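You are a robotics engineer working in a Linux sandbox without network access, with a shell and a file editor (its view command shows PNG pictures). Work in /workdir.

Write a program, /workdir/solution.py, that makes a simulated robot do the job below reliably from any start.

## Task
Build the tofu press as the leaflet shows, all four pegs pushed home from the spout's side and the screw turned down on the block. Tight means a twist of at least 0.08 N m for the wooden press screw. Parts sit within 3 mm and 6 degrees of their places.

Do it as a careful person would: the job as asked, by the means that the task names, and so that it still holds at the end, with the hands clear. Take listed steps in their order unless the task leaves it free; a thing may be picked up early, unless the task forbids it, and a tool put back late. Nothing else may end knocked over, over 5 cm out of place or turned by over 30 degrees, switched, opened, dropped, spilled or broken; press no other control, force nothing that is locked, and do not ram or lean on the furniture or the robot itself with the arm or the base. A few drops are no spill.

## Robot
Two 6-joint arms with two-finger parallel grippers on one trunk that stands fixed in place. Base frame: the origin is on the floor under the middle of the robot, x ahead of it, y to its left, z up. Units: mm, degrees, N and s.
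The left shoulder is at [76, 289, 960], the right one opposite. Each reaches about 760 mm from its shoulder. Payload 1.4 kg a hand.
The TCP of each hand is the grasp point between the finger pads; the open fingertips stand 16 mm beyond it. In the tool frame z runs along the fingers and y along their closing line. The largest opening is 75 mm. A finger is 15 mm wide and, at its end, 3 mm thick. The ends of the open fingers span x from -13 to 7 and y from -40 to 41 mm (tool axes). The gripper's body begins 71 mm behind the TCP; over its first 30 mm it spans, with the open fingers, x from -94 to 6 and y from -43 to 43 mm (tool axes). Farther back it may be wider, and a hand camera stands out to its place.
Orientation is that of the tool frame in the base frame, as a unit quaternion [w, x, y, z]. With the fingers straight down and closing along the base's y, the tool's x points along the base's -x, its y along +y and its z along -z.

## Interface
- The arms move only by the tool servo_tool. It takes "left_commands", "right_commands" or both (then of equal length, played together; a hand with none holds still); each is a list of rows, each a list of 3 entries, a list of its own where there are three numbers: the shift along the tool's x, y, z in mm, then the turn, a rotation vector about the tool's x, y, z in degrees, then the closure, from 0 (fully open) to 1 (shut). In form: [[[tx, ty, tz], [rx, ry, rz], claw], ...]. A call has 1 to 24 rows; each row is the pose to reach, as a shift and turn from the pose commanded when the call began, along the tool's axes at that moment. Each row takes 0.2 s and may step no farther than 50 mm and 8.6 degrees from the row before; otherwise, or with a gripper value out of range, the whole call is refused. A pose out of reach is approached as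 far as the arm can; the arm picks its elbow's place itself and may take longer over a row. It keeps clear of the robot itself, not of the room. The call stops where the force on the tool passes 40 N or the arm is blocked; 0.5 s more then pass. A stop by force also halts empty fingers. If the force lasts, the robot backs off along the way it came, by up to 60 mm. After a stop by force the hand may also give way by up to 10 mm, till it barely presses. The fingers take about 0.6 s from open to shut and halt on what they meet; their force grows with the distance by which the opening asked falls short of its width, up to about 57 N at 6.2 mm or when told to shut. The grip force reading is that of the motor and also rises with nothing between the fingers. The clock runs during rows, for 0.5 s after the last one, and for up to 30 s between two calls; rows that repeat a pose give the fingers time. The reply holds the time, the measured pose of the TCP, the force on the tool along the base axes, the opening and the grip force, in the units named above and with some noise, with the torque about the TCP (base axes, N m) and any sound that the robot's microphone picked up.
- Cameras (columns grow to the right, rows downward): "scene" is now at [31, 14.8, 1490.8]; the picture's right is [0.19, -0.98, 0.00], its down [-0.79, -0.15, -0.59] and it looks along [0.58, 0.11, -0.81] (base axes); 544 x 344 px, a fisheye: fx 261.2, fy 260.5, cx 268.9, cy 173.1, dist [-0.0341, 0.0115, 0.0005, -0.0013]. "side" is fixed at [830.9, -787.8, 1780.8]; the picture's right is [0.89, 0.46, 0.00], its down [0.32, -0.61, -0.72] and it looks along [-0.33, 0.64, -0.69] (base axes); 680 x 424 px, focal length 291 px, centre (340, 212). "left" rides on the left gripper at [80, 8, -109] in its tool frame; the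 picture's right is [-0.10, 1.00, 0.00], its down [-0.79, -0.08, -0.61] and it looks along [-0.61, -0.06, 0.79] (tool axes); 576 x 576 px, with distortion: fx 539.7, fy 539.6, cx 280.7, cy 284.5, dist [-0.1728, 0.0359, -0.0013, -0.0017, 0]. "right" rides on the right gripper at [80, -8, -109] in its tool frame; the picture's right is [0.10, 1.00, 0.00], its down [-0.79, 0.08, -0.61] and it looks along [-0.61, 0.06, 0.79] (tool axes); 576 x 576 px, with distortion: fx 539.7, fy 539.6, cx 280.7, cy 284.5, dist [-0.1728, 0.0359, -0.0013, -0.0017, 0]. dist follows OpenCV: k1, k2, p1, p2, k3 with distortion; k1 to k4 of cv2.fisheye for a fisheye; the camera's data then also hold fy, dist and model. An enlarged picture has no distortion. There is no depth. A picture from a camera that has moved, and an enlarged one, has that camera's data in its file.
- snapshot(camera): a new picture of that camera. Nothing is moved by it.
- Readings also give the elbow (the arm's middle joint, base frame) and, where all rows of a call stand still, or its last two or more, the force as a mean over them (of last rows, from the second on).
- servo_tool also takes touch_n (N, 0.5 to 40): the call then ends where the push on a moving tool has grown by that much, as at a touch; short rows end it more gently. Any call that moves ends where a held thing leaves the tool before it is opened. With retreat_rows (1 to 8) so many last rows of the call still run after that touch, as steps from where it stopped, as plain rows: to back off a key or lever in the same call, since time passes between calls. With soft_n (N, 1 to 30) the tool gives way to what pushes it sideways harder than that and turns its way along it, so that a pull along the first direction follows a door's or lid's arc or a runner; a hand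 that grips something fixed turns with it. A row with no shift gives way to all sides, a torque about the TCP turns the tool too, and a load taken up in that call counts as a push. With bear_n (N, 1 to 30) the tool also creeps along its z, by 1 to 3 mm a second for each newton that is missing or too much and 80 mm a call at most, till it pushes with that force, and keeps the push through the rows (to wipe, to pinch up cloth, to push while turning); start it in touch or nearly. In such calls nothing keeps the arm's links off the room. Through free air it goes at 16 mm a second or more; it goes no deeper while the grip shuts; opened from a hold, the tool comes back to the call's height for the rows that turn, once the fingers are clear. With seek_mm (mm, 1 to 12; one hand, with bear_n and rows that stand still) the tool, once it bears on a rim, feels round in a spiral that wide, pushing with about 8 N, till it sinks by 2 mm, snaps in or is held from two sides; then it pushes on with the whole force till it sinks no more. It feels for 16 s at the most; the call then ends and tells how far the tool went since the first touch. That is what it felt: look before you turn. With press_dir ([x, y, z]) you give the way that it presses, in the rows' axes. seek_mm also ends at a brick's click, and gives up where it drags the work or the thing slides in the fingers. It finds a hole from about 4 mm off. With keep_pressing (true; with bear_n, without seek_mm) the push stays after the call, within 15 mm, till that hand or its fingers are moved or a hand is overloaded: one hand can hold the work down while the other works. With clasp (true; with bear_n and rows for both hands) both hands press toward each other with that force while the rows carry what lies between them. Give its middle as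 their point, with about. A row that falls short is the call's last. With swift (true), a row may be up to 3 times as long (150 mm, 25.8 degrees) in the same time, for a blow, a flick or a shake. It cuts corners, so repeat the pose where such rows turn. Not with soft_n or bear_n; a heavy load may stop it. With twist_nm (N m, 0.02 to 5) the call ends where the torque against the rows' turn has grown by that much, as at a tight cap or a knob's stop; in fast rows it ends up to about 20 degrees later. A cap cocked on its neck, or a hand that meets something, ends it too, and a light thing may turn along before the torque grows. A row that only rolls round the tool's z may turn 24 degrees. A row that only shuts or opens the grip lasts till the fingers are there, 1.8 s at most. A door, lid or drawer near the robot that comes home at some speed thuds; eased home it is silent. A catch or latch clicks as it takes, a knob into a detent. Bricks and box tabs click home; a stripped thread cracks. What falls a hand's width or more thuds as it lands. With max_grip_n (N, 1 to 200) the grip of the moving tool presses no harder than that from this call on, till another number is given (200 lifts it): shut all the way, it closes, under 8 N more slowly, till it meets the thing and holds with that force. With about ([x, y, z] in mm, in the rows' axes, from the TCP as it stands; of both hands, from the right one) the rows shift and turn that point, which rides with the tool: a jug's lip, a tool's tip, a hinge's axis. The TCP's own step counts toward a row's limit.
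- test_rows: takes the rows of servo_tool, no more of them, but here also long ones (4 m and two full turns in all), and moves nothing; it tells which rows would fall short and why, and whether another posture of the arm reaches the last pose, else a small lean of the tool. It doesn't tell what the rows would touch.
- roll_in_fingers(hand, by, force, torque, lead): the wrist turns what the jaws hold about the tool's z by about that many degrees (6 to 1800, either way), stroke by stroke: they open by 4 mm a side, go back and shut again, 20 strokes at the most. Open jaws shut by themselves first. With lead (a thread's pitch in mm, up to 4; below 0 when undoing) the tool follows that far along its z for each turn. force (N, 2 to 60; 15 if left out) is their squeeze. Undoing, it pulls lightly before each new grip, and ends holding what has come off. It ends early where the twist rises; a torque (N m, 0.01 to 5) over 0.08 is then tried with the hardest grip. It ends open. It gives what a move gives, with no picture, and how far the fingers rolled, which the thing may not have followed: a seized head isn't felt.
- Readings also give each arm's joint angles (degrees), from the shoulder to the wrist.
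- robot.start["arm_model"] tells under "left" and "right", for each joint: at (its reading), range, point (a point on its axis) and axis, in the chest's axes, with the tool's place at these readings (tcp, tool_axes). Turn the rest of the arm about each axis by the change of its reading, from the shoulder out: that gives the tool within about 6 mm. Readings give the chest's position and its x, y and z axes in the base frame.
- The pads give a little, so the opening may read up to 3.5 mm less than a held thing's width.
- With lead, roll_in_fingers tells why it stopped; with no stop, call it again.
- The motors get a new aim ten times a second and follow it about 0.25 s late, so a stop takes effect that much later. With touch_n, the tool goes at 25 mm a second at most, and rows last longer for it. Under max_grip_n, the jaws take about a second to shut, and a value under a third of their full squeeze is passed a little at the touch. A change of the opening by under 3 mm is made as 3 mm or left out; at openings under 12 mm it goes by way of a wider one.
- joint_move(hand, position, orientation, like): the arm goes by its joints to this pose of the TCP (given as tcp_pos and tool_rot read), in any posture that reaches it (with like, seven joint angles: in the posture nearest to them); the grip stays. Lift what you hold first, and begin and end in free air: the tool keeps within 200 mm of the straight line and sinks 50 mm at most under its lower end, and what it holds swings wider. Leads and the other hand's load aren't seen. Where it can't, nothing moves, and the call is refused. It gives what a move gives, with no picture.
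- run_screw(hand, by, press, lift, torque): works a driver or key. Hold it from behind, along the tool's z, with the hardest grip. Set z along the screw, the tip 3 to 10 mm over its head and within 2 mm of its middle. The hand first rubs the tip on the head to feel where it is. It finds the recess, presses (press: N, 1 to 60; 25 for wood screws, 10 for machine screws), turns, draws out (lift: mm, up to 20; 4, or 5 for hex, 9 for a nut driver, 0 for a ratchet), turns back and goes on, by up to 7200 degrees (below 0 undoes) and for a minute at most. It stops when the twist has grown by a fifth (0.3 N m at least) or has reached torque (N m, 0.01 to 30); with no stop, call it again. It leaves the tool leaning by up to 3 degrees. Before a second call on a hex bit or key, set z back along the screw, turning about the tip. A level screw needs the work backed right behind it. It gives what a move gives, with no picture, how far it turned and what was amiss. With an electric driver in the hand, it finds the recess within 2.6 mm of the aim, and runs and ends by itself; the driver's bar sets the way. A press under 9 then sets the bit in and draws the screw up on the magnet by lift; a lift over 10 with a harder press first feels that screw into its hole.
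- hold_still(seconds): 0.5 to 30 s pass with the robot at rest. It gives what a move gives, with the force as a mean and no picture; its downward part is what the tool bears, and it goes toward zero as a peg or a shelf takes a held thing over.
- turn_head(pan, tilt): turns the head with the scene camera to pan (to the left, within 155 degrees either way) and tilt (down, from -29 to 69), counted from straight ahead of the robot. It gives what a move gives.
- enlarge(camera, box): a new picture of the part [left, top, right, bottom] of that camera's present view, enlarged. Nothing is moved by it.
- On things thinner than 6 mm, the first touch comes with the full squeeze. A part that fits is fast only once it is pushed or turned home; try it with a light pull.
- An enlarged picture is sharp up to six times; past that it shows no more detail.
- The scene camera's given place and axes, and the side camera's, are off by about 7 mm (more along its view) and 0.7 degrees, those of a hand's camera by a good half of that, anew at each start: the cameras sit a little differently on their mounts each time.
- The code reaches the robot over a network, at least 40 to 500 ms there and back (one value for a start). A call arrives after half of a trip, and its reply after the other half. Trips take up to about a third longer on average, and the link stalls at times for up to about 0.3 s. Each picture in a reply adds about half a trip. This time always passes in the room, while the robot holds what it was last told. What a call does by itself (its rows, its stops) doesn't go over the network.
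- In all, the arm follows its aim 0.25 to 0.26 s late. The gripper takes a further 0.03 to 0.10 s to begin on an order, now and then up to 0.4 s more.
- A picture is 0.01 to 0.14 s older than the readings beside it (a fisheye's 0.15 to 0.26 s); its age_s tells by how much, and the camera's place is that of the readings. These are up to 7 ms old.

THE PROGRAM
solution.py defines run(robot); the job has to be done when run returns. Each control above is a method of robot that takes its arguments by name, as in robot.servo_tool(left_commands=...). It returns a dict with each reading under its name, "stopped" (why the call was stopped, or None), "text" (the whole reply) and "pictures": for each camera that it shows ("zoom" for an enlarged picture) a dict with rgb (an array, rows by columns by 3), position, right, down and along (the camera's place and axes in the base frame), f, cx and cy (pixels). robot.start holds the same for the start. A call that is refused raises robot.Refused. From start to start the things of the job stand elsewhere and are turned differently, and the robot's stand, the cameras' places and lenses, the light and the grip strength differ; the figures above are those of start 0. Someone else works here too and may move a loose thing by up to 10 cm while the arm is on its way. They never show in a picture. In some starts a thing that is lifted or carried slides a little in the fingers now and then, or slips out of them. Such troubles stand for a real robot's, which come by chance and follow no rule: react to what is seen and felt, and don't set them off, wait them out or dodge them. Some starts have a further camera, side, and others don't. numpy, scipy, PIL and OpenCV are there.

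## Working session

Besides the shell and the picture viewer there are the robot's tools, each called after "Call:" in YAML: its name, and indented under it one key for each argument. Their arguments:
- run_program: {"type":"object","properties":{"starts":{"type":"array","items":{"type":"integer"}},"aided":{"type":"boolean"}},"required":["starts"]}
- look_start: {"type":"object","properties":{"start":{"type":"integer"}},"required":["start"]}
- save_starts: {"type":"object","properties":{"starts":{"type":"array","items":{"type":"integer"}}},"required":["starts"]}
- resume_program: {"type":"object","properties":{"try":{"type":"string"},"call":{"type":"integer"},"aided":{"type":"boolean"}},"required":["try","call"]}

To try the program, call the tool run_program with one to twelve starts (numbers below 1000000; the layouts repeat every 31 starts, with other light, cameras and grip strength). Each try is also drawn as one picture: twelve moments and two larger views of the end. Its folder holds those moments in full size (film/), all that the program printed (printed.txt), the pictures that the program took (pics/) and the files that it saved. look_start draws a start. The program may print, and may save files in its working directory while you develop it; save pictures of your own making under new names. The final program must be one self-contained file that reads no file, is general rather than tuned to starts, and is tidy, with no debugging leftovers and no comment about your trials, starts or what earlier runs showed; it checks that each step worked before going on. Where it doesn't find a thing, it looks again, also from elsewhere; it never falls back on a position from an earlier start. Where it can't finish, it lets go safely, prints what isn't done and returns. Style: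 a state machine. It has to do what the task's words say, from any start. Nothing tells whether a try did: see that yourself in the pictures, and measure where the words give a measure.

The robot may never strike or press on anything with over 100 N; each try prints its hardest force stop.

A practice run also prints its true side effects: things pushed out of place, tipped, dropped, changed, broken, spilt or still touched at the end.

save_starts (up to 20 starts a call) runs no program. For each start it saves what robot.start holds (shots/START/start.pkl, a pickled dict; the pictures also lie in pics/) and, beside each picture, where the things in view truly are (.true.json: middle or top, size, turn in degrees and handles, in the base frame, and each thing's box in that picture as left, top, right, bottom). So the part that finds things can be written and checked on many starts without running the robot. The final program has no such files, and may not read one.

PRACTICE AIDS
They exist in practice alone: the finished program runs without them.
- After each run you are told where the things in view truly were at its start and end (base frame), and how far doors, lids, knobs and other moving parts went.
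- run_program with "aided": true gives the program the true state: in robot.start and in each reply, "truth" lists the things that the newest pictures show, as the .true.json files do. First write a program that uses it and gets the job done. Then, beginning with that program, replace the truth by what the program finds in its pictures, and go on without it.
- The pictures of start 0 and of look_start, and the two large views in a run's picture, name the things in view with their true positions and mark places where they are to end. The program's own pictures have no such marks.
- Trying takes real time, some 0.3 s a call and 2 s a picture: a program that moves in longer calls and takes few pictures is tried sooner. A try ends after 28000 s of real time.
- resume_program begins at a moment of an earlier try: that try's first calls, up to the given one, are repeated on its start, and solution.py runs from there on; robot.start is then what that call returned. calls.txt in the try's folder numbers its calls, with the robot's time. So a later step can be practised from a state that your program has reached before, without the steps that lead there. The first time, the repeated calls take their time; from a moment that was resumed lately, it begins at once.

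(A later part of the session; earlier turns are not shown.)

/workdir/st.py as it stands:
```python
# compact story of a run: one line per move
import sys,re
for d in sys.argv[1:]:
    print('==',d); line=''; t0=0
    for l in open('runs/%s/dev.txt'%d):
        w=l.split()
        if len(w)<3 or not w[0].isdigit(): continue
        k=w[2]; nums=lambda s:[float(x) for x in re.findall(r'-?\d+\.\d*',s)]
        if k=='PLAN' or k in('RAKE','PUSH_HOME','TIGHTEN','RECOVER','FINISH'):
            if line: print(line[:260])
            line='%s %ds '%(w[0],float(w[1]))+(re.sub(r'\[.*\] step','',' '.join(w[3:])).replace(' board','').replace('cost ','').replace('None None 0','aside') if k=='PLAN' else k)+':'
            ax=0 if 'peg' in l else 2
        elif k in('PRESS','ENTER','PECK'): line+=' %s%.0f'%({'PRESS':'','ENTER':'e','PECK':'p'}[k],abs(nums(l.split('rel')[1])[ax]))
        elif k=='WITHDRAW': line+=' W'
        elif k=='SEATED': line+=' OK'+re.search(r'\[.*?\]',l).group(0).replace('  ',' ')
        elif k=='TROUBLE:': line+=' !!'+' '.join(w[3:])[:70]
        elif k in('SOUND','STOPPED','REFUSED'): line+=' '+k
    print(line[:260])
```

```bash
cd /workdir; cat src/80_machine.py; cat j6.py; cat rp.py
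```

```text
# ---------------------------------------------------------------- the state machine

class Job:
    """Each state is a method that does its part and names the next state. Any trouble leads to recover."""
    MOST_TROUBLES, MOST_STATES = 16, 400

    def __init__(self, robot):
        self.world = World(robot)
        self.hands = Hands(self.world)
        self.planner = self.hands.planner
        self.state, self.move, self.step = "start", None, None
        self.states = self.troubles = self.fumbles = self.pushes = self.strokes = 0
        self.tight, self.unsure = False, []

    def run(self):
        while self.state:
            self.advance()
        self.report()

    def advance(self):
        self.states += 1
        try:
            self.state = getattr(self, self.state)()
        except (Trouble, self.world.robot.Refused, ValueError, IndexError, cv2.error) as trouble:
            print(f"{self.state}: {trouble}")
            if self.state in ("fetch", "fit", "lay_down", "tighten") and isinstance(self.move, Move):
                self.planner.resent(self.move)
            self.troubles += 1
            self.state = "recover" if self.troubles < self.MOST_TROUBLES + 5 else None

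    def report(self):
        missing = [f"{step.kind.name} not fitted" for step in STEPS if not self.world.holder(step)]
        missing += ["peg not home"] * len(self.proud(3)) + ["screw not tight"] * (not self.tight)
        print("Not done: " + ", ".join(missing) if missing else "The press is built and its screw is tight.")

    def proud(self, by):
        return [part for part in self.world.parts if part.name == "peg" and part.step and self.world.left(part) > by]

    def allowance(self):
        """How far a peg may stand out before it gets a push: more while the screw is under way, and after each push."""
        first, most = (2.1, 2.8) if self.tight else (3.5, 3.8) if self.strokes else (1.3, 3.8)
        return min(first + 0.2 * self.pushes, most)

    def start(self):
        for arm in self.world.arms:
            self.hands.park(arm)
        self.world.aim_head()
        self.world.survey()
        return "calibrate"

    def calibrate(self):
        """Learn how each camera sits on its hand and how the joints are off, by looking at the fingers and the kit."""
        world = self.world
        x, y, z = world.base.middle
        for arm in world.arms:
            for out, yaw, tilt, opening in ((60, 0, 0, 75), (40, 45, 15, 25), (-110, -35, 25, 50)):
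                R = turn(yaw * arm.side * EZ) @ turn(-tilt * EY) @ DOWN
                self.hands.go(arm, frame((min(x - 170, 400), y - arm.side * (170 + out), z + 150), R), opening)
                world.look(arm, fingers=True, tries=8)
        return "choose"

    def choose(self):
        """Plan the next move: push a peg home, bring the base to its berth, or take the leaflet's next step."""
        world, planner = self.world, self.planner
        self.move, self.fumbles = None, 0
        if self.troubles >= self.MOST_TROUBLES or self.states > self.MOST_STATES:
            return "finish"
        if world.changed:
            return "recover"
        if self.unsure or self.proud(self.allowance()):
            return "push_home"
        self.pushes = 0
        if self.tight:
            return "finish"
        if not world.base.known:
            raise Trouble("the base is not found")
        berth = planner.berth()
        if berth is not None:
            self.step = None
            for part in planner.blockers(berth)[:1]:
                self.move = planner.away(part, berth)
                return self.chosen(part)
            self.move = planner.haul(berth)
            if self.move:
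                return "fetch"
        step = next((step for step in STEPS if not world.holder(step)), None)
        if step is None:
            return "tighten"
        parts = [part for part in world.lying() if part.kind is step.kind]
        if not parts:
            self.step = step
            return "search"
        self.move, self.step = planner.toward(parts, step)
        return self.chosen(min(parts, key=lambda part: part.middle[0]))

    def chosen(self, part):
        """Go on with the planned move. Without one, rake the part nearer; failing that too, clear a neighbour away."""
        planner = self.planner
        if self.move:
            return "fetch"
        self.move = planner.hook(part)
        if self.move:
            return "rake"
        for other in planner.neighbours(part) * (planner.daring > 1):
            self.move, self.step = planner.away(other, self.world.base.world()), None
            if self.move:
                return "fetch"
        planner.daring, part.known = min(planner.daring + 1, 3), False
        raise Trouble(f"the {part.name} is out of reach")

    def search(self):
        """The next step's part is not found on the table: it may have fallen into its place."""
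        part = next(part for part in self.world.parts if part.kind is self.step.kind and not part.known)
        for arm in self.world.arms:
            self.hands.park(arm)
        self.world.suppose(part, self.step, self.world.SEEN + 0.08)
        if not part.known:
            raise Trouble(f"no {part.name} is found")
        return "choose"

    def rake(self):
        self.hands.rake(*self.move)
        return "choose"

    def fetch(self):
        if not self.hands.take(self.move):
            return "choose"
        if self.move.part is self.world.base:
            return "drag"
        self.hands.lift(self.move.arm)
        return "fit" if self.step else "lay_down"

    def drag(self):
        self.hands.drag(self.move)
        return "choose"

    def lay_down(self):
        self.hands.lay_down(self.move)
        return "choose"

    def fit(self):
        Fitting(self.hands, self.move, self.step).run()
        self.planner.daring = 0
        return "inspect" if self.world.astray(self.move.part) or self.step is STEPS[-1] else "choose"

    def push_home(self):
        peg = self.unsure.pop() if self.unsure else max(self.proud(0), key=self.world.left)
        self.pushes += 1
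        self.hands.push_home(peg)
        if self.pushes > 5 and peg in self.proud(2.8):
            raise Trouble("the peg does not go home")
        return "inspect" if self.tight and not self.unsure else "choose"

    def tighten(self):
        """One stroke of the screw. Turning works the beam's pegs out a little, so they get another push at the end."""
        world = self.world
        self.move = self.planner.stroke(world.holder(STEPS[-1]))
        self.strokes += 1
        if self.hands.take(self.move) and self.hands.twist(self.move):
            if world.headroom() > 4:
                raise Trouble("the screw sticks over the block")
            self.tight, self.unsure = True, [world.holder(step) for step in STEPS[-3:-1]]
        return "inspect" if self.tight or self.strokes % 4 == 0 else "choose"

    def inspect(self):
        for arm in self.world.arms:
            self.hands.park(arm)
        self.world.inspect()
        return "choose"

    def recover(self):
        """Lay down what a hand still holds, get the hands clear and take stock."""
        world, lost = self.world, None
        for arm in world.arms:
            if arm.held and (arm.width < arm.span - 2.5 or self.fumbles > 1):
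                lost = arm.held
                world.loose(lost, False)
            elif arm.held:
                return "put_down"
            self.hands.clear(arm)
        if lost and self.step and length((lost.middle - world.seat(self.step)[:3, 3])[:2]) < 60:
            world.suppose(lost, self.step, world.SURE)
        world.survey()
        return "inspect"

    def put_down(self):
        """Lay a part down at a free place or where it came from; there first, if something else has been moved."""
        self.fumbles += 1
        anywhere = self.fumbles == 1 + self.world.changed
        self.move = (anywhere and self.planner.aside(self.move)) or self.move._replace(end=self.move.part.origin)
        self.hands.lay_down(self.move)
        return "recover"

    def finish(self):
        for arm in self.world.arms:
            self.hands.clear(arm)


def run(robot):
    Job(robot).run()
from rp import *
import glob,re
for d in sorted(glob.glob('runs/02[34]_*')):
    for l in open(d+'/dev.txt'):
        if 'PLAN end board' in l and 'step 2' in l:
            n=int(l.split()[0]); job=loads(open(d+'/ck/j%04d_fetch.pkl'%n,'rb').read(),None); m=job.move; s=job.step; w=job.world
            route=s.entry(m.signs)+[s.pose(0)]; P=np.array([w.seat(s)@T@m.end@m.grip for T in route]); q,room=m.arm.solve(P)
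            B=w.base.world()
            print(d[5:],m.arm.name,'cost %.1f room %.0f elbow %.0f'%(m.cost,room.min(),q[:,2].min()),'base',B[:2,3],'%.0f'%heading(B[:3,0]),'z',P[-1,:3,2],'at',(inverse(w.seat(s))@P[-1])[:3,3],'edge %.0f'%np.polyval(w.edge,B[1,3]),'gaps',[round(float(w.spacing(w.base,B,[t]))) for t in w.trays]); break
# replay helper: rp.load(dir, n) -> world, arm, args, kwargs, with a robot that hands out the logged pictures
import devprog, pickle, glob
from devprog import *
import lg
class Rep:
    class Refused(Exception): pass
    def __init__(s,d):
        s.L={e[2]['n']:e for e in lg.load(d)}; s.n=0
        st=min(s.L); s.start=dict(s.L[st][2])
    def enlarge(s,**k):
        s.n+=1; return dict(pictures=dict(zoom=lg.pic(s.L[s.n][2]['pictures']['zoom'])))
_R={}
def look_at(d,n):
    r=_R.setdefault(d,None) or Rep(d); _R[d]=r; r.n=n-1
    return loads(open('%s/ck/l%04d.pkl'%(d,n),'rb').read(),r)
def job_at(d,n):
    r=_R.setdefault(d,None) or Rep(d); _R[d]=r; r.n=n
    return loads(open(sorted(glob.glob('%s/ck/j%04d_*.pkl'%(d,n)))[0],'rb').read(),r)
```

```bash
cd /workdir; python j6.py; python st.py 024_start133 | head -60
```

```text
023_start110 left cost 1.2 room 21 elbow 46 base [463.1 -48.1] -0 z [ 0.6 -0.  -0.8] at [-0.  0. 46.] edge 337 gaps [20, 13]
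023_start20 left cost 0.2 room 42 elbow 63 base [463.5  22.3] -0 z [ 0.5 -0.  -0.9] at [-0.  0. 46.] edge 284 gaps [18, 20]
023_start21 left cost 2.1 room 20 elbow 46 base [462.5 -59.2] 3 z [ 0.9  0.  -0.5] at [18. -0. 46.] edge 316 gaps [20, 20]
023_start22 right cost 2.2 room 44 elbow 121 base [474.5 -93.3] -0 z [ 0.8 -0.  -0.6] at [-8.4  0.  53.1] edge 229 gaps [20, 20]
023_start23 left cost 3.5 room 15 elbow 41 base [463.1 -87.1] -1 z [ 0.8 -0.  -0.6] at [-0. -0. 46.] edge 284 gaps [20, 20]
023_start24 left cost 0.8 room 15 elbow 41 base [468.9 -54.3] -4 z [ 0.6 -0.1 -0.8] at [-0.  0. 46.] edge 337 gaps [20, 16]
023_start25 right cost 4.2 room 41 elbow 129 base [474.2 -88.4] 1 z [ 0.8  0.  -0.6] at [-8.4  0.  53.1] edge 238 gaps [20, 20]
023_start26 left cost 2.5 room 13 elbow 40 base [469.2 -50.2] 1 z [ 0.6  0.  -0.8] at [ 0.  0. 46.] edge 252 gaps [20, 20]
023_start27 left cost 3.5 room 18 elbow 43 base [470.1 -78.5] 1 z [ 0.8 -0.  -0.6] at [13.4  0.  49.9] edge 337 gaps [20, 19]
023_start28 left cost 2.3 room 13 elbow 39 base [464.5 -59.6] -1 z [ 0.6 -0.  -0.8] at [-0. -0. 46.] edge 289 gaps [20, 20]
023_start29 left cost 0.2 room 42 elbow 63 base [464.6  20.8] -1 z [ 0.5 -0.  -0.9] at [ 0.  0. 46.] edge 343 gaps [20, 20]
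023_start30 left cost 3.5 room 20 elbow 46 base [464.9 -85.6] 0 z [ 0.9  0.  -0.5] at [ 8.5 -0.  51.5] edge 325 gaps [20, 20]
024_start124 left cost 3.7 room 13 elbow 40 base [468.1 -78.8] -1 z [ 0.8 -0.  -0.6] at [ 0.  0. 46.] edge 346 gaps [20, 20]
024_start125 left cost 4.5 room 7 elbow 33 base [462.5 -61.1] 1 z [ 0.6  0.  -0.8] at [-18.  -0.  46.] edge 279 gaps [20, 13]
024_start126 left cost 3.3 room 26 elbow 50 base [466.7 -89.9] -3 z [ 0.9 -0.  -0.5] at [ 8.5  0.  51.5] edge 271 gaps [20, 20]
024_start127 left cost 0.2 room 32 elbow 55 base [468.   18.6] -3 z [ 0.5 -0.  -0.9] at [ 0. -0. 46.] edge 335 gaps [17, 20]
024_start128 left cost 0.2 room 26 elbow 51 base [467.5  24.7] -3 z [ 0.3 -0.  -0.9] at [ 0.  0. 46.] edge 330 gaps [17, 20]
024_start129 left cost 2.6 room 10 elbow 36 base [464.3 -87.7] 0 z [ 0.8  0.  -0.6] at [ 0.  0. 46.] edge 291 gaps [20, 20]
024_start130 right cost 1.9 room 40 elbow 131 base [ 467.6 -144.7] 1 z [ 0.8  0.  -0.6] at [-4.6 -0.  49.9] edge 235 gaps [20, 20]
024_start131 left cost 0.2 room 42 elbow 61 base [468.2  27.5] -1 z [ 0.5 -0.  -0.9] at [ 0. -0. 46.] edge 279 gaps [18, 20]
024_start132 left cost 0.2 room 19 elbow 45 base [466.1  57.3] -3 z [ 0.3 -0.  -0.9] at [-0. -0. 46.] edge 316 gaps [20, 20]
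024_start133 left cost 2.8 room 7 elbow 32 base [465.6 -60.8] 2 z [ 0.8  0.  -0.6] at [-0. -0. 46.] edge 322 gaps [20, 15]
024_start134 left cost 4.1 room 12 elbow 38 base [466.  -56.7] 2 z [ 0.8  0.  -0.6] at [18.  0. 46.] edge 272 gaps [20, 20]
024_start30 left cost 3.5 room 16 elbow 43 base [466.7 -85.7] 0 z [ 0.9  0.  -0.5] at [ 8.5 -0.  51.5] edge 324 gaps [20, 20]
== 024_start133
21 59s screw left 6.9 w57  aside:
40 104s base left 1.9 w49  aside:
54 129s long left 1.3 w17  0 (-1, -1) 0: e7 0 OK[-0.  0.5 0.5]
78 165s long left 1.6 w17  1 (1, -1) 0: e0 0 OK[ 0.1 -0.1 0.4]
107 206s end left 2.9 w12  aside:
126 242s end left 2.8 w12  2 (1, 1) 0: !!the end board has shifted in the fingers
140 265s RECOVER:
149 286s RECOVER:
158 294s end left 3.2 w12  2 (1, 1) 0: e55 62 49 49 23 28 26 25 25 25 26 24 W !!the end board does not go in
195 365s RECOVER:
204 381s RECOVER: !!no long board is found
214 389s RECOVER: !!no long board is found
221 389s RECOVER: !!no long board is found
228 389s RECOVER: !!the long board is out of reach
234 389s RECOVER: !!the long board is out of reach
240 389s RECOVER:
246 389s long right 19.0 w68  aside: !!the right hand has missed the long board
258 552s RECOVER:
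267 560s long right 16.7 w68  aside: !!the right hand has missed the long board
```

```bash
cd /workdir; cat src/55_world.py
```

```text
# ---------------------------------------------------------------- the robot's picture of the room

class Part(Node):
    """One thing of the kit. It rests on the table, rides in a hand or sits in the press, as its parent tells."""

    def __init__(self, belief, kind, table):
        super().__init__(belief, kind.name, np.eye(4), table, kind.shape)
        self.kind, self.known, self.step, self.twin = kind, False, None, np.eye(4)
        self.grudges, self.origin = 0.0, None

    @property
    def middle(self):
        return carry(self.world(), self.kind.centre)

    @property
    def carried(self):
        return self.parent.name in ("left", "right")

    @property
    def least(self):
        """The score from which a picture bears the part out; dark and glossy wood shows its edges poorly."""
        return {"red": 0.26, "green": 0.36}.get(self.shape.tint, 0.4)

    @property
    def slack(self):
        """How far the part may have strayed without anything having been felt."""
        if self.carried:
            return [4, 0.1, 4, 0.5, 7, 0.5]
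        tilt = 0.1 if self.name == "base" else 3
        return [2.0] * 6 if self.step else [4, 4, tilt / 6, tilt, tilt, 1.5 + tilt]

    def shake(self, doubt):
        """Add doubt, with turns about the part's middle, or about the pinch that holds it."""
        self.loosen(doubt, np.zeros(3) if self.carried else carry(self.pose, self.kind.centre))


class World:
    COUNTS = {"long board": 2, "end board": 2, "upright": 2, "peg": 4}
    SEEN, SURE = 0.36, 0.52

    def __init__(self, robot):
        self.robot, self.belief = robot, Belief()
        self.table = Node(self.belief, "table", frame((0, 0, 740)))
        self.table.loosen([0, 0, 12, 0, 0, 0])
        self.head = Node(self.belief, "head", np.eye(4))
        self.plan_eye = Node(self.belief, "plan", np.eye(4), self.head)
        self.parts = [Part(self.belief, kind, self.table) for kind in KINDS for _ in range(self.COUNTS.get(kind.name, 1))]
        self.trays, self.base = self.parts[:2], self.parts[2]
        self.leaflet = Fixture(leaflet_room(0), self.table, frame((Survey.FAR, 0, 0)))
        self.arms = [Arm(self, "left", -1), Arm(self, "right", 1)]
        self.edge, self.top, self.changed = vec(0, 0), None, False
        self.sizes = {name: data["rgb"].shape[1::-1] for name, data in robot.start["pictures"].items()}
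        self.lens = {key: robot.start["pictures"]["scene"][key] for key in ("f", "cx", "cy", "dist")}
        self.rng = np.random.default_rng(0)

    def servo(self, **arguments):
        reply = self.robot.servo_tool(**arguments)
        for arm in self.arms:
            arm.read(reply)
        return reply

    def known(self):
        return [part for part in self.parts if part.known]

    def lying(self):
        """The parts that lie about loose."""
        return [part for part in self.parts[3:] if part.known and part.parent is self.table]

    def obstacles(self, part=None):
        return [body for body in self.known() if body is not part and not body.carried] + [self.leaflet]

    def holder(self, step):
        """The part that sits in a step's place, if any."""
        return next((part for part in self.parts if part.step is step), None)

    def seat(self, step, base=None):
        """Where a step's part belongs, given where the parts that take it truly sit."""
        place, hosts = step.place, [(self.holder(other), other, point) for other, point in step.hosts]
        if hosts and all(part for part, _, _ in hosts):
            ideal = np.array([point for _, _, point in hosts])
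            real = np.array([carry(part.pose @ inverse(part.twin) @ inverse(other.place), point) for part, other, point in hosts])
            yaw = (heading(real[-1] - real[0]) - heading(ideal[-1] - ideal[0]) + 180) % 360 - 180
            place = shifted(turned(place, yaw * EZ), (real - ideal).mean(0) * (1 - np.abs(step.way)))
        return (self.base.world() if base is None else base) @ place

    def left(self, part):
        """How far a part that has entered its place is from home."""
        return -(inverse(self.seat(part.step)) @ part.world())[:3, 3] @ part.step.way

    def astray(self, part):
        """Whether a fitted part is clearly off its place; a peg or the screw may still be on its way in."""
        off, way = inverse(self.seat(part.step)) @ part.world() @ inverse(part.twin), part.step.way
        shifts = carry(off, part.kind.probes) - part.kind.probes
        proud = np.abs(shifts @ way).max() * (part.name not in ("peg", "screw"))
        return max(proud, length(shifts.mean(0) * (1 - np.abs(way)))) > 4.2 or way @ off[:3, :3] @ way < np.cos(np.radians(8))

    def headroom(self):
        """How far the screw's tip is over the block."""
        return (self.holder(STEPS[-1]).pose - self.holder(BLOCK_STEP).pose)[2, 3] - BLOCK.hi[2]

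    def loose(self, part, known):
        """Take it that a part is neither held nor fitted."""
        part.put(part.world(), np.ones(6), self.table)
        part.known, part.step = known, None

    def level(self, spots, part=None):
        """Height of what a thing would rest on at some spots: the table, a tray or the base's plate."""
        heights = np.full(len(spots), self.table.pose[2, 3])
        for body, half, top in [(tray, tray.shape.hi[:2], 7) for tray in self.trays] + [(self.base, (85, 155), 26 + FEET)]:
            if body.known and body is not part and part not in self.parts[:3]:
                heights += top * (np.abs(carry(inverse(body.world()), spots)[:, :2]) < half).all(1)
        return heights

    def perch(self, part, pose):
        """How far the racks on the left tray raise a part that has fallen flat across them."""
        blocks = carry(inverse(pose) @ self.trays[0].world(), RACK_BLOCKS)
        flat = part not in self.parts[:3] and np.ptp(part.shape.corners @ pose[2, :3]) < 25
        return RACK_HEIGHT * (flat and (part.shape.distance(blocks) < -2).sum() > 1)

    def lay(self, part, pose, shift, rot):
        """Take it that a part rests about here, on whatever lies under its middle. Off its rail, a peg's tip sinks."""
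        spot = carry(pose, part.kind.centre)
        corners = self.level(carry(pose, part.shape.corners), part)
        spot[2] = self.level(spot[None], part)[0]
        up = np.abs(pose[2, :3]).argmax()
        R = turn(np.degrees(np.cross(pose[:3, up] * np.sign(pose[2, up]), EZ))) @ pose[:3, :3]
        loose = 1 if np.ptp(corners) < 1 and part.name not in ("peg", "screw") else 8 if np.ptp(corners) < 1 else 25
        pose = part.kind.resting(R, spot)
        if self.perch(part, pose):
            pose, loose = shifted(pose, RACK_HEIGHT * EZ), 25
        if part.name == "peg" and up:
            shank = carry(inverse(self.trays[0].world()) @ pose, np.outer((30, 40, 50, 60), EX))[:, :2]
            if not ((shank > RAIL[0, :2] - 5) & (shank < RAIL[1, :2] + 5)).all(1).any():
                pose = turned(pose, PEG_DROOP * np.cross(EZ, pose[:3, 0]), carry(pose, 20 * EX))
        part.put(pose, [shift, shift, 0.1 * loose, 0.12 * loose, 0.12 * loose, rot], self.table,
                 carry(inverse(self.table.pose) @ pose, part.kind.centre))

    def spacing(self, part, pose, bodies):
        """How far a part in this pose would be from the nearest of some bodies."""
        return self.clearance(carry(pose, part.kind.balls[:, :3])[None], part.kind.balls[:, 3], bodies)[0]

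    def overlap(self, part, pose):
        """How deep a part in this pose would reach into the other parts."""
        bodies = [body for body in self.known() if part not in body.chain() and body not in self.trays]
        return -self.spacing(part, pose, bodies) * (part not in self.trays)

    def clearance(self, centres, radii, bodies, enough=20.0):
        """For each of some sets of balls, its distance from the nearest of the bodies."""
        points = centres.reshape(-1, 3)
        radii = np.broadcast_to(radii, centres.shape[:2]).ravel()
        best = np.full(len(points), enough)
        lo, hi = points.min(0) - radii.max() - enough, points.max(0) + radii.max() + enough
        for body in bodies:
            T = body.world()
            corners = carry(T, body.shape.corners)
            if (corners.min(0) < hi).all() and (corners.max(0) > lo).all():
                local = carry(inverse(T), points)
                near = np.flatnonzero(np.maximum(body.shape.lo - local, local - body.shape.hi).max(1) < radii + enough)
                best[near] = np.minimum(best[near], body.shape.distance(local[near]) - radii[near])
        return best.reshape(len(centres), -1).min(1)

    def study(self, tiles):
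        """Check the known parts against the head's pictures, and search them for the others."""
        survey = Survey(self, tiles)
        for last in (False, True):
            for part in [self.base] + self.trays + self.parts[3:]:
                if part.known and part.parent is self.table:
                    worth = survey.worth(part, [body for body in self.known() if body is not part])
                    part.known = worth > {"green": 0.35, "red": 0.5}.get(part.shape.tint, 0.65)
                if not part.known:
                    survey.find(part, last and self.top is not None and part not in self.parts[:3])
                if part is self.trays[1] and self.top is None:
                    rear = np.mean([tray.pose[0, 3] for tray in self.trays]) + 178
                    self.leaflet = Fixture(leaflet_room(rear - self.base.pose[0, 3]), self.table, frame(self.base.pose[:3, 3]))
        for tray in self.trays:
            survey.polish(tray)
        fit = Fit(self.belief, survey.picture, self.known())
        fit.refine([2.5, 1.5])
        fit.keep()
        self.edge, self.top, self.changed = survey.front(), survey.outline(), False

    def aim_head(self):
        self.robot.turn_head(pan=0, tilt=52)
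        self.head.put(camera_pose(self.robot.snapshot(camera="scene")["pictures"]["scene"]), [7, 7, 9, 0.7, 0.7, 0.7])

    def head_picture(self, point, half):
        """A part of the head's view about a point, reaching so many of its pixels to each side."""
        local, lens = carry(inverse(self.head.pose), point), self.lens
        angle = np.arctan2(length(local[:2]), local[2])
        pixel = vec(lens["cx"], lens["cy"]) + lens["f"] * angle * (1 + lens["dist"][0] * angle ** 2) * unit(local[:2])
        x, y = np.clip(pixel, half, vec(*self.sizes["scene"]) - half).astype(int).tolist()
        return self.robot.enlarge(camera="scene", box=[x - half, y - half, x + half, y + half])["pictures"]["zoom"]

    def survey(self):
        self.study([self.head_picture(vec(440, y, self.table.pose[2, 3]), 74) for y in (-480, -160, 160, 480)])

    def picture(self, arm, focus):
        if arm is None:
            return Picture(self.head_picture(focus, 45), self.head)
        data = self.robot.enlarge(camera=arm.name, box=[0, 0, *self.sizes[arm.name]])["pictures"]["zoom"]
        arm.note(camera_pose(data) @ inverse(arm.mount))
        return Picture(data, arm.eye)

    def _fitted(self, picture, bodies, covers, watch, tries):
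        """The best of some fits of the belief to a picture; the belief is left in that fit's state.

        If watched parts or the base still fit poorly after the usual tries, two more allow for their having strayed.
        """
        singles = [part for part in self.known() if part in bodies and (part in watch or part.carried)]
        before, best, suspects = self.belief.save(), (-1, None, None), []
        for attempt in range(tries + 2):
            self.belief.restore(before)
            wide = attempt >= tries
            for part in suspects * wide:
                part.shake(part.slack)
            fit = Fit(self.belief, picture, bodies, covers)
            if 1 < attempt != tries:
                fit.jump(self.rng)
            if attempt != 1:
                for group in [[body for body in bodies if body not in singles]] + [[part] for part in singles]:
                    fit.search(group)
            fit.refine([12, 8, 5, 3.5, 2.2, 1.5] if attempt > 1 or fit.spread > 25 else [6, 4, 2.5, 1.5])
            merit = fit.merit(singles) - 0.06 * wide
            if merit > best[0]:
                best = merit, fit, self.belief.save()
                suspects = [part for part, score in fit.scores().items() if score < self.SURE and part in [*watch, self.base]]
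            if not suspects and (best[0] > 0.58 or attempt >= tries - 1):
                break
        self.belief.restore(best[2])
        return best[1]

    def look(self, arm=None, focus=None, watch=(), fingers=False, tries=3):
        """Take a picture with a hand or the head and learn from it. Watched parts may have shifted a little.

        Returns, for each body that should show, how well the picture bears it out.
        """
        picture = self.picture(arm, focus)
        covers = [cover for other in self.arms for cover in other.covers if other is not arm or cover in arm.covers[:3]]
        if fingers:
            fit = self._fitted(picture, arm.fingers, [], [], tries)
            if fit.total() > 0.4:
                fit.keep()
        bodies, before = self.known(), self.belief.save()
        fit = self._fitted(picture, bodies, covers, watch, tries)
        scores = fit.scores()
        doubtful = [body for body in scores if scores[body] < body.least]
        self.changed |= any(arm and body in self.parts[2:] and body.parent is self.table and fit.count[body] > 40
                            and scores[body] < 0.6 * body.least for body in doubtful)
        if doubtful:
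            self.belief.restore(before)
            fit = self._fitted(picture, [body for body in bodies if body not in doubtful], covers + doubtful, watch, 2)
        if fit.total() > 0.42:
            fit.keep()
            return scores
        self.belief.restore(before)
        return dict.fromkeys(scores, 0.0)

    def inspect(self):
        """Look at the press with the head. The latest parts count as loose again if they are not in their places."""
        fitted = [part for part in map(self.holder, STEPS) if part]
        latest = [part for part in fitted if part.kind is fitted[-1].kind]
        pegs = [part for part in fitted if part.name == "peg"]
        for part in fitted:
            part.shake([1.5 if part in pegs else 0.4, 0.4, 0.1 if part.name in ("block", "screw") else 0.6, 0.4, 0.4, 0.4])
        views = [self.look(None, carry(self.base.world(), vec(0, y, 90)), watch=latest + pegs) for y in (-70, 70)]
        for part in latest:
            score = max((view[part] for view in views if part in view), default=self.SURE)
            if score < 0.7 * self.SEEN or score > self.SEEN and self.astray(part):
                self.loose(part, score > self.SEEN)

    def suppose(self, part, step, least):
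        """Try whether a part that is missing has found a step's place by itself."""
        screw = part.name == "screw"
        for yaw, left in itertools.product(range(0, 180, 30), (0, -8)) if screw else [(0, short) for short in step.shorts]:
            part.put(turned(self.seat(step) @ step.pose(left), yaw * EZ), 1 + 2 * np.append(np.abs(step.way), 4 * screw * EZ), self.base)
            part.known, part.step, part.twin = True, step, np.eye(4)
            score = self.look(None, part.middle, watch=[part]).get(part, 0)
            if score > least and not self.astray(part):
                return
            self.loose(part, score > self.SURE)
            if part.known:
                return
```

```bash
cd /workdir; cat src/40_arm.py; cat ed.py
```

```text
# ---------------------------------------------------------------- the arms

def about(axis, degrees):
    """Rotation matrices about one of the axes, for any array of angles."""
    angle = np.radians(degrees)
    R = np.zeros(np.shape(angle) + (3, 3))
    a, b = (axis + 1) % 3, (axis + 2) % 3
    R[..., axis, axis] = 1
    R[..., a, a] = R[..., b, b] = np.cos(angle)
    R[..., b, a], R[..., a, b] = np.sin(angle), -np.sin(angle)
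    return R


def frames(p, R):
    T = np.zeros(np.broadcast_shapes(np.shape(p)[:-1], np.shape(R)[:-2]) + (4, 4))
    T[..., :3, :3], T[..., :3, 3], T[..., 3, 3] = R, p, 1
    return T


class Linkage:
    """Kinematics of one arm, from its first joint; all methods but the Jacobian take arrays of postures or poses."""
    LIMITS = np.array([[-148, 173], [-88, 118], [13.76, 175], [-88, 88], [2, 178], [-118, 118]])
    LINKS, SHOULDER, KINK, TCP = vec(264, 252.24, 74), 20.0, 13.76, vec(44, 0, 166.3)

    def __init__(self, side):
        self.side = side

    def points(self, q):
        """Shoulder, elbow, and both wrist joints."""
        slopes = np.radians(np.cumsum(q[..., 1:4], -1) - vec(0, self.KINK, 0))
        out, up = (np.cumsum(np.insert(self.LINKS * f(slopes), 0, 0, -1), -1) for f in (np.sin, np.cos))
        out, bearing = out + self.SHOULDER, np.radians(self.side * q[..., :1])
        return np.stack([out * np.cos(bearing), out * np.sin(bearing), up], -1)

    def forward(self, q):
        R = (about(2, self.side * q[..., 0]) @ about(1, q[..., 1:4].sum(-1))
             @ about(0, self.side * (q[..., 4] - 90)) @ about(2, self.side * q[..., 5]))
        return frames(self.points(q)[..., 3, :] + R @ self.TCP, R)

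    def solve(self, T):
        """Joint angles for tool poses, and the room (degrees, or mm of reach) that they leave."""
        wrist = T[..., :3, 3] - T[..., :3, :3] @ self.TCP
        bearing = np.degrees(np.arctan2(wrist[..., 1], wrist[..., 0]))
        R = about(2, -bearing) @ T[..., :3, :3]
        roll = -np.degrees(np.arcsin(np.clip(R[..., 1, 2], -1, 1)))
        pitch = (np.degrees(np.arctan2(R[..., 0, 2], R[..., 2, 2])) + 30) % 360 - 30
        R = about(0, -roll) @ about(1, -pitch) @ R
        spin = np.degrees(np.arctan2(R[..., 1, 0], R[..., 0, 0]))
        upper, fore, last = self.LINKS
        out = np.hypot(wrist[..., 0], wrist[..., 1]) - self.SHOULDER - last * np.sin(np.radians(pitch))
        up = wrist[..., 2] - last * np.cos(np.radians(pitch))
        span = np.hypot(out, up)
        bend = np.arccos(np.clip((span ** 2 - upper ** 2 - fore ** 2) / (2 * upper * fore), -1, 1))
        lift = np.degrees(np.arctan2(out, up) - np.arctan2(fore * np.sin(bend), upper + fore * np.cos(bend)))
        elbow = np.degrees(bend) + self.KINK
        q = np.stack([self.side * bearing, lift, elbow, pitch - lift - elbow, 90 + self.side * roll, self.side * spin], -1)
        return q, np.minimum(upper + fore - span, self.room(q) + 99 * (span > upper + fore))

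    def room(self, q):
        return np.minimum(q - self.LIMITS[:, 0], self.LIMITS[:, 1] - q).min(-1)

    def feasible(self, q):
        """The nearest postures within the limits; an elbow that is too straight is bent with the hand kept on its line."""
        bend = np.maximum(self.KINK + 5 - q[..., 2:3], 0)
        return np.clip(q + bend * vec(0, -0.5, 1, -0.5, 0, 0), self.LIMITS[:, 0] + 1, self.LIMITS[:, 1] - 1)

    def jacobian(self, q, origin):
        """Motion (mm, radians) about an origin for a degree of each joint."""
        plane = about(2, self.side * q[0])
        roll = plane @ about(1, q[1:4].sum())[:, 0]
        axes = np.radians([self.side * EZ, plane[:, 1], plane[:, 1], plane[:, 1], self.side * roll,
                           self.side * self.forward(q)[:3, 2]])
        pivots = np.vstack([0 * EZ, self.points(q)[[0, 1, 2, 3, 3]]])
        return np.vstack([np.cross(axes, origin - pivots).T, axes.T])


class Joints(Node):
    """The tool's frame on an arm; its six uncertain numbers are what the joints' readings are off by."""

    def __init__(self, belief, linkage, stand):
        super().__init__(belief, "joints", np.eye(4), stand)
        self.linkage, self.q, self.offset = linkage, np.zeros(6), np.zeros(6)

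    def twist(self, origin):
        stand = self.parent.world()
        return np.kron(np.eye(2), stand[:3, :3]) @ self.linkage.jacobian(self.q + self.offset, carry(inverse(stand), origin))

    def nudge(self, step):
        self.state = self.offset + step

    @property
    def state(self):
        return self.offset

    @state.setter
    def state(self, offset):
        self.offset, self.pose = offset, self.linkage.forward(self.q + offset)


class Trouble(Exception):
    """Something did not go as planned; the state machine takes stock and goes on from there."""


class Arm:
    """An arm with its hand and camera. Poses are true ones; postures are in terms of the readings."""
    FRICTION = vec(0.38, 0.75, 0.55, 0.38, 0.4, 0.36)
    STIFFNESS = vec(1.4, 1.4, 1.4, 0.175, 0.175, 0.175)
    OFFSETS = vec(0.15, 0.7, 0.35, 2.5, 1.4, 2.5)
    WOBBLE, PLAY = vec(0.7, 0.4, 0.6, 0.08, 0.08, 0.08), 0.11
    OPEN, TRUNK = 75.0, vec(155, 420, 930)
    BULK = np.array([(85, 0, -115, 35), (-90, 0, -85, 20), (-44, 0, -166, 40)] + [(x, s * 55, -70, 15) for x in (-90, 0) for s in BOTH])

    def __init__(self, world, name, side):
        start, belief = world.robot.start, world.belief
        self.world, self.name, self.side = world, name, side
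        self.linkage, self.root = Linkage(side), vec(*start["chest position"]) + vec(60, -300 * side, 0)
        self.stand = Node(belief, "stand", frame(self.root, turn((0, -0.6, 0))))
        self.joints = Joints(belief, self.linkage, self.stand)
        self.hand = Node(belief, name, np.eye(4), self.joints)
        self.mount = inverse(self._tool(start)) @ camera_pose(start["pictures"][name])
        self.eye = Node(belief, name, self.mount.copy(), self.hand)
        self.fingers = [Fixture(shape, self.hand) for shape in FINGERS]
        self.limbs = [Fixture(shape, self.stand) for shape in (LIMB, LIMB, WRIST)]
        self.covers = self.fingers + [Fixture(PALM, self.hand), Fixture(CUFFS[side], self.hand)] + self.limbs
        self.stand.loosen([9, 4, 3, 0.35, 0.4, 0.45])
        self.joints.loosen(self.OFFSETS)
        self.hand.loosen(self.WOBBLE)
        self.eye.loosen([4, 2.5, 4.5, 0.3, 0.3, 0.3])
        self.bias, self.friction = np.zeros(6), self.FRICTION.copy()
        self.claw, self.held, self.load, self.span = 0.0, None, 0.0, 0.0
        self.read(start)
        self.aim = self.q
        self.parking = self.linkage.solve(frame(vec(170, -230 * side, 50), np.diag([-1.0, 1, -1])))[0]

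    def _tool(self, reply):
        w, x, y, z = reply[self.name + "_tool_rot"]
        return frame(reply[self.name + "_tcp_pos"], Rotation.from_quat([x, y, z, w]).as_matrix())

    @property
    def q(self):
        return self.joints.q

    @property
    def pose(self):
        return self.hand.world()

    @property
    def parked(self):
        return np.abs(self.q - self.parking).max() < 8

    def read(self, reply):
        self.width = reply[self.name + "_gripper_width"]
        for finger, side in zip(self.fingers, BOTH):
            finger.pose = frame((0, side * self.width / 2, 0))
        self.note(self._tool(reply))

    def note(self, tool):
        """Take in a reading of the tool's pose; a move lets the hand stray anew, mostly by the first joint's play."""
        q = self.linkage.solve(shifted(tool, -self.root))[0]
        step, self.joints.q = np.abs(q - self.q), q
        self.joints.nudge(0)
        T = self.joints.pose
        swing = np.append(np.radians(np.cross(EZ, T[:3, 3])) @ T[:3, :3], T[2, :3])
        self.hand.fade(np.exp(-0.5 * min(step.max(), 1) - step.max() / 8), np.c_[np.diag(self.WOBBLE), self.PLAY * swing])
        self.joints.loosen(0.015 * np.sqrt(step))
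        points = self.linkage.points(self.q)
        for limb, a, b in zip(self.limbs, points, points[1:3]):
            along = unit(b - a)
            across = unit(np.cross(EZ, points[2]))
            limb.pose = frame(a, np.c_[np.cross(across, along), across, along])
        self.limbs[2].pose = inverse(self.stand.pose) @ self.wrist(self.pose)

    def wrist(self, T):
        """Frames of the link that carries the wrist's motors, for tool poses."""
        centre = T[..., :3, 3] - T[..., :3, :3] @ Linkage.TCP
        across = unit(np.cross(EZ, centre - self.stand.pose[:3, 3]))
        axis = unit(np.cross(across, T[..., :3, 2]))
        return frames(centre, np.stack([axis, across, np.cross(axis, across)], -1))

    def solve(self, T):
        """Postures for true tool poses, and the room that they leave."""
        q, room = self.linkage.solve(inverse(self.stand.pose) @ T @ inverse(self.hand.pose))
        q = q - self.joints.offset
        return q, np.minimum(np.minimum(room, self.linkage.room(q)), self.off_trunk(q))

    def off_trunk(self, q):
        """How far the hand and its camera keep from the robot's trunk."""
        T = self.linkage.forward(q)
        centres = self.BULK[:, :3] @ np.swapaxes(T[..., :3, :3], -1, -2) + T[..., None, :3, 3] + self.root
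        excess = np.maximum(np.abs(centres) - self.TRUNK, 0)
        return (np.linalg.norm(excess, axis=-1) - self.BULK[:, 3]).min(-1)

    def forward(self, q):
        return self.stand.pose @ self.linkage.forward(q + self.joints.offset) @ self.hand.pose

    def give(self, q, force, point):
        """By how much the soft joints yield when a point of the tool exerts a force."""
        rows = self.linkage.jacobian(q, carry(self.linkage.forward(q), point))[:3]
        return np.degrees(force @ rows) / 1000 / self.STIFFNESS

    def spaced(self, start, path, shift, rot):
        """The path with points put in, so that no step is longer than this."""
        out = []
        for q in path:
            poses = self.linkage.forward(np.linspace(start, q, 9))
            moved = np.linalg.norm(np.diff(poses[:, :3, 3], axis=0), axis=1).max()
            spun = np.linalg.norm(turn_of(poses[1:, :3, :3] @ poses[:-1, :3, :3].transpose(0, 2, 1)), axis=1).max()
            count = int(max(8 * moved / shift, 8 * spun / rot, np.abs(q - start).max() / (1.5 * rot)) + 1)
            out += list(np.linspace(start, q, count + 1)[1:])
            start = q
        return out

    def send(self, aims, **options):
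        """Play joint aims, with the claw as it is set."""
        aims = self.spaced(self.aim, aims, 46, 8)
        while aims:
            chunk, aims = aims[:24], aims[24:]
            poses = inverse(self.linkage.forward(self.aim)) @ self.linkage.forward(np.array(chunk))
            rows = [[T[:3, 3].tolist(), turn_of(T).tolist(), self.claw] for T in poses]
            reply = self.world.servo(**{self.name + "_commands": rows}, **options)
            if reply["stopped"] or "out of reach" in reply["text"]:
                self.anchor(reply)
                raise Trouble(f"the {self.name} arm was stopped: {reply['stopped'] or 'out of reach'}")
            self.aim = chunk[-1]

    def anchor(self, reply):
        """After a move that was cut short, aim at where the arm is, so that the aim is known again."""
        self.aim = self.q
        self.read(self.world.robot.joint_move(hand=self.name, position=list(reply[self.name + "_tcp_pos"]),
                                              orientation=list(reply[self.name + "_tool_rot"]),
                                              like=list(reply[self.name + "_joint angles"])))

    def follow(self, path, push=None, free=True, **options):
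        """Run through postures, aiming ahead by the joints' friction and by what bears the load.

        A push is a force and the point of the tool that is to exert it; it builds up over the first rows.
        After a move through free air, what the joints missed by is learnt.
        """
        if not len(path):
            return
        aims, way, last = [], np.zeros(6), self.q
        for k, q in enumerate(path):
            moving = np.abs(q - last) > 0.04
            way, last = np.where(moving, np.sign(q - last), way), np.where(moving, q, last)
            aim = q + self.bias
            if self.held:
                aim = aim + self.give(q, self.load * EZ, carry(self.held.pose, self.held.kind.centre))
            lead = self.friction * way
            if push:
                extra = self.give(q, *push) * min((k + 1) / 2, 1)
                aim, lead = aim + extra, np.where(np.abs(extra) > 0.5, self.friction * np.sign(extra), lead)
            aims.append(aim + lead)
        self.send(self.linkage.feasible(np.array(aims + [aims[-1] if push else aim])), **options)
        if free:
            missed = np.clip(path[-1] - self.q, -0.8, 0.8)
            self.bias = np.clip(self.bias + 0.35 * missed, -2.5, 2.5)
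            self.friction = np.clip(self.friction + 0.08 * missed * way, 0.6 * self.FRICTION, 1.5 * self.FRICTION)

    def glide(self, poses, pace=8.0, **how):
        """Move the tool along straight lines through poses, by about so many mm a row."""
        stations, last = [], self.pose
        for T in poses:
            shift, rot = gap(last, T)
            count = int(max(length(shift), 1.5 * length(rot)) / pace + 1)
            stations += [between(last, T, (k + 1) / count) for k in range(count)]
            last = T
        path, room = self.solve(np.array(stations))
        if how.get("free", True) and room[len(room) // 2:].min() < -3:
            raise Trouble(f"the {self.name} arm does not reach")
        self.follow(path, **how)

    def settle(self, T, within, tries=4, points=None):
        """Correct until the tool, or some points that ride with it, are this near to a pose."""
        points = vec(0, 0, 10)[None] if points is None else points
        for k in range(tries + 1):
            if (np.abs(carry(T, points) - carry(self.pose, points)) < within).all():
                return True
            if k < tries:
                self.glide([T], 4)
        return False

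    def jaws(self, opening, force=200):
        """Set the fingers' opening; at zero they shut on what is between them."""
        self.claw = float(np.clip(1 - opening / self.OPEN, 0, 1))
        self.send([self.aim], max_grip_n=force)

    def ease(self):
        """Stop pushing: aim at where the arm is."""
        self.send([self.q + self.bias] * 2)
def sub(f,a,b,n=1):
    import glob
    f=glob.glob('/workdir/src/%s*'%f)[0]
    s=open(f).read(); assert s.count(a)>=1,(f,a); assert n==0 or s.count(a)==1,('ambiguous',f,a); open(f,'w').write(s.replace(a,b))
```

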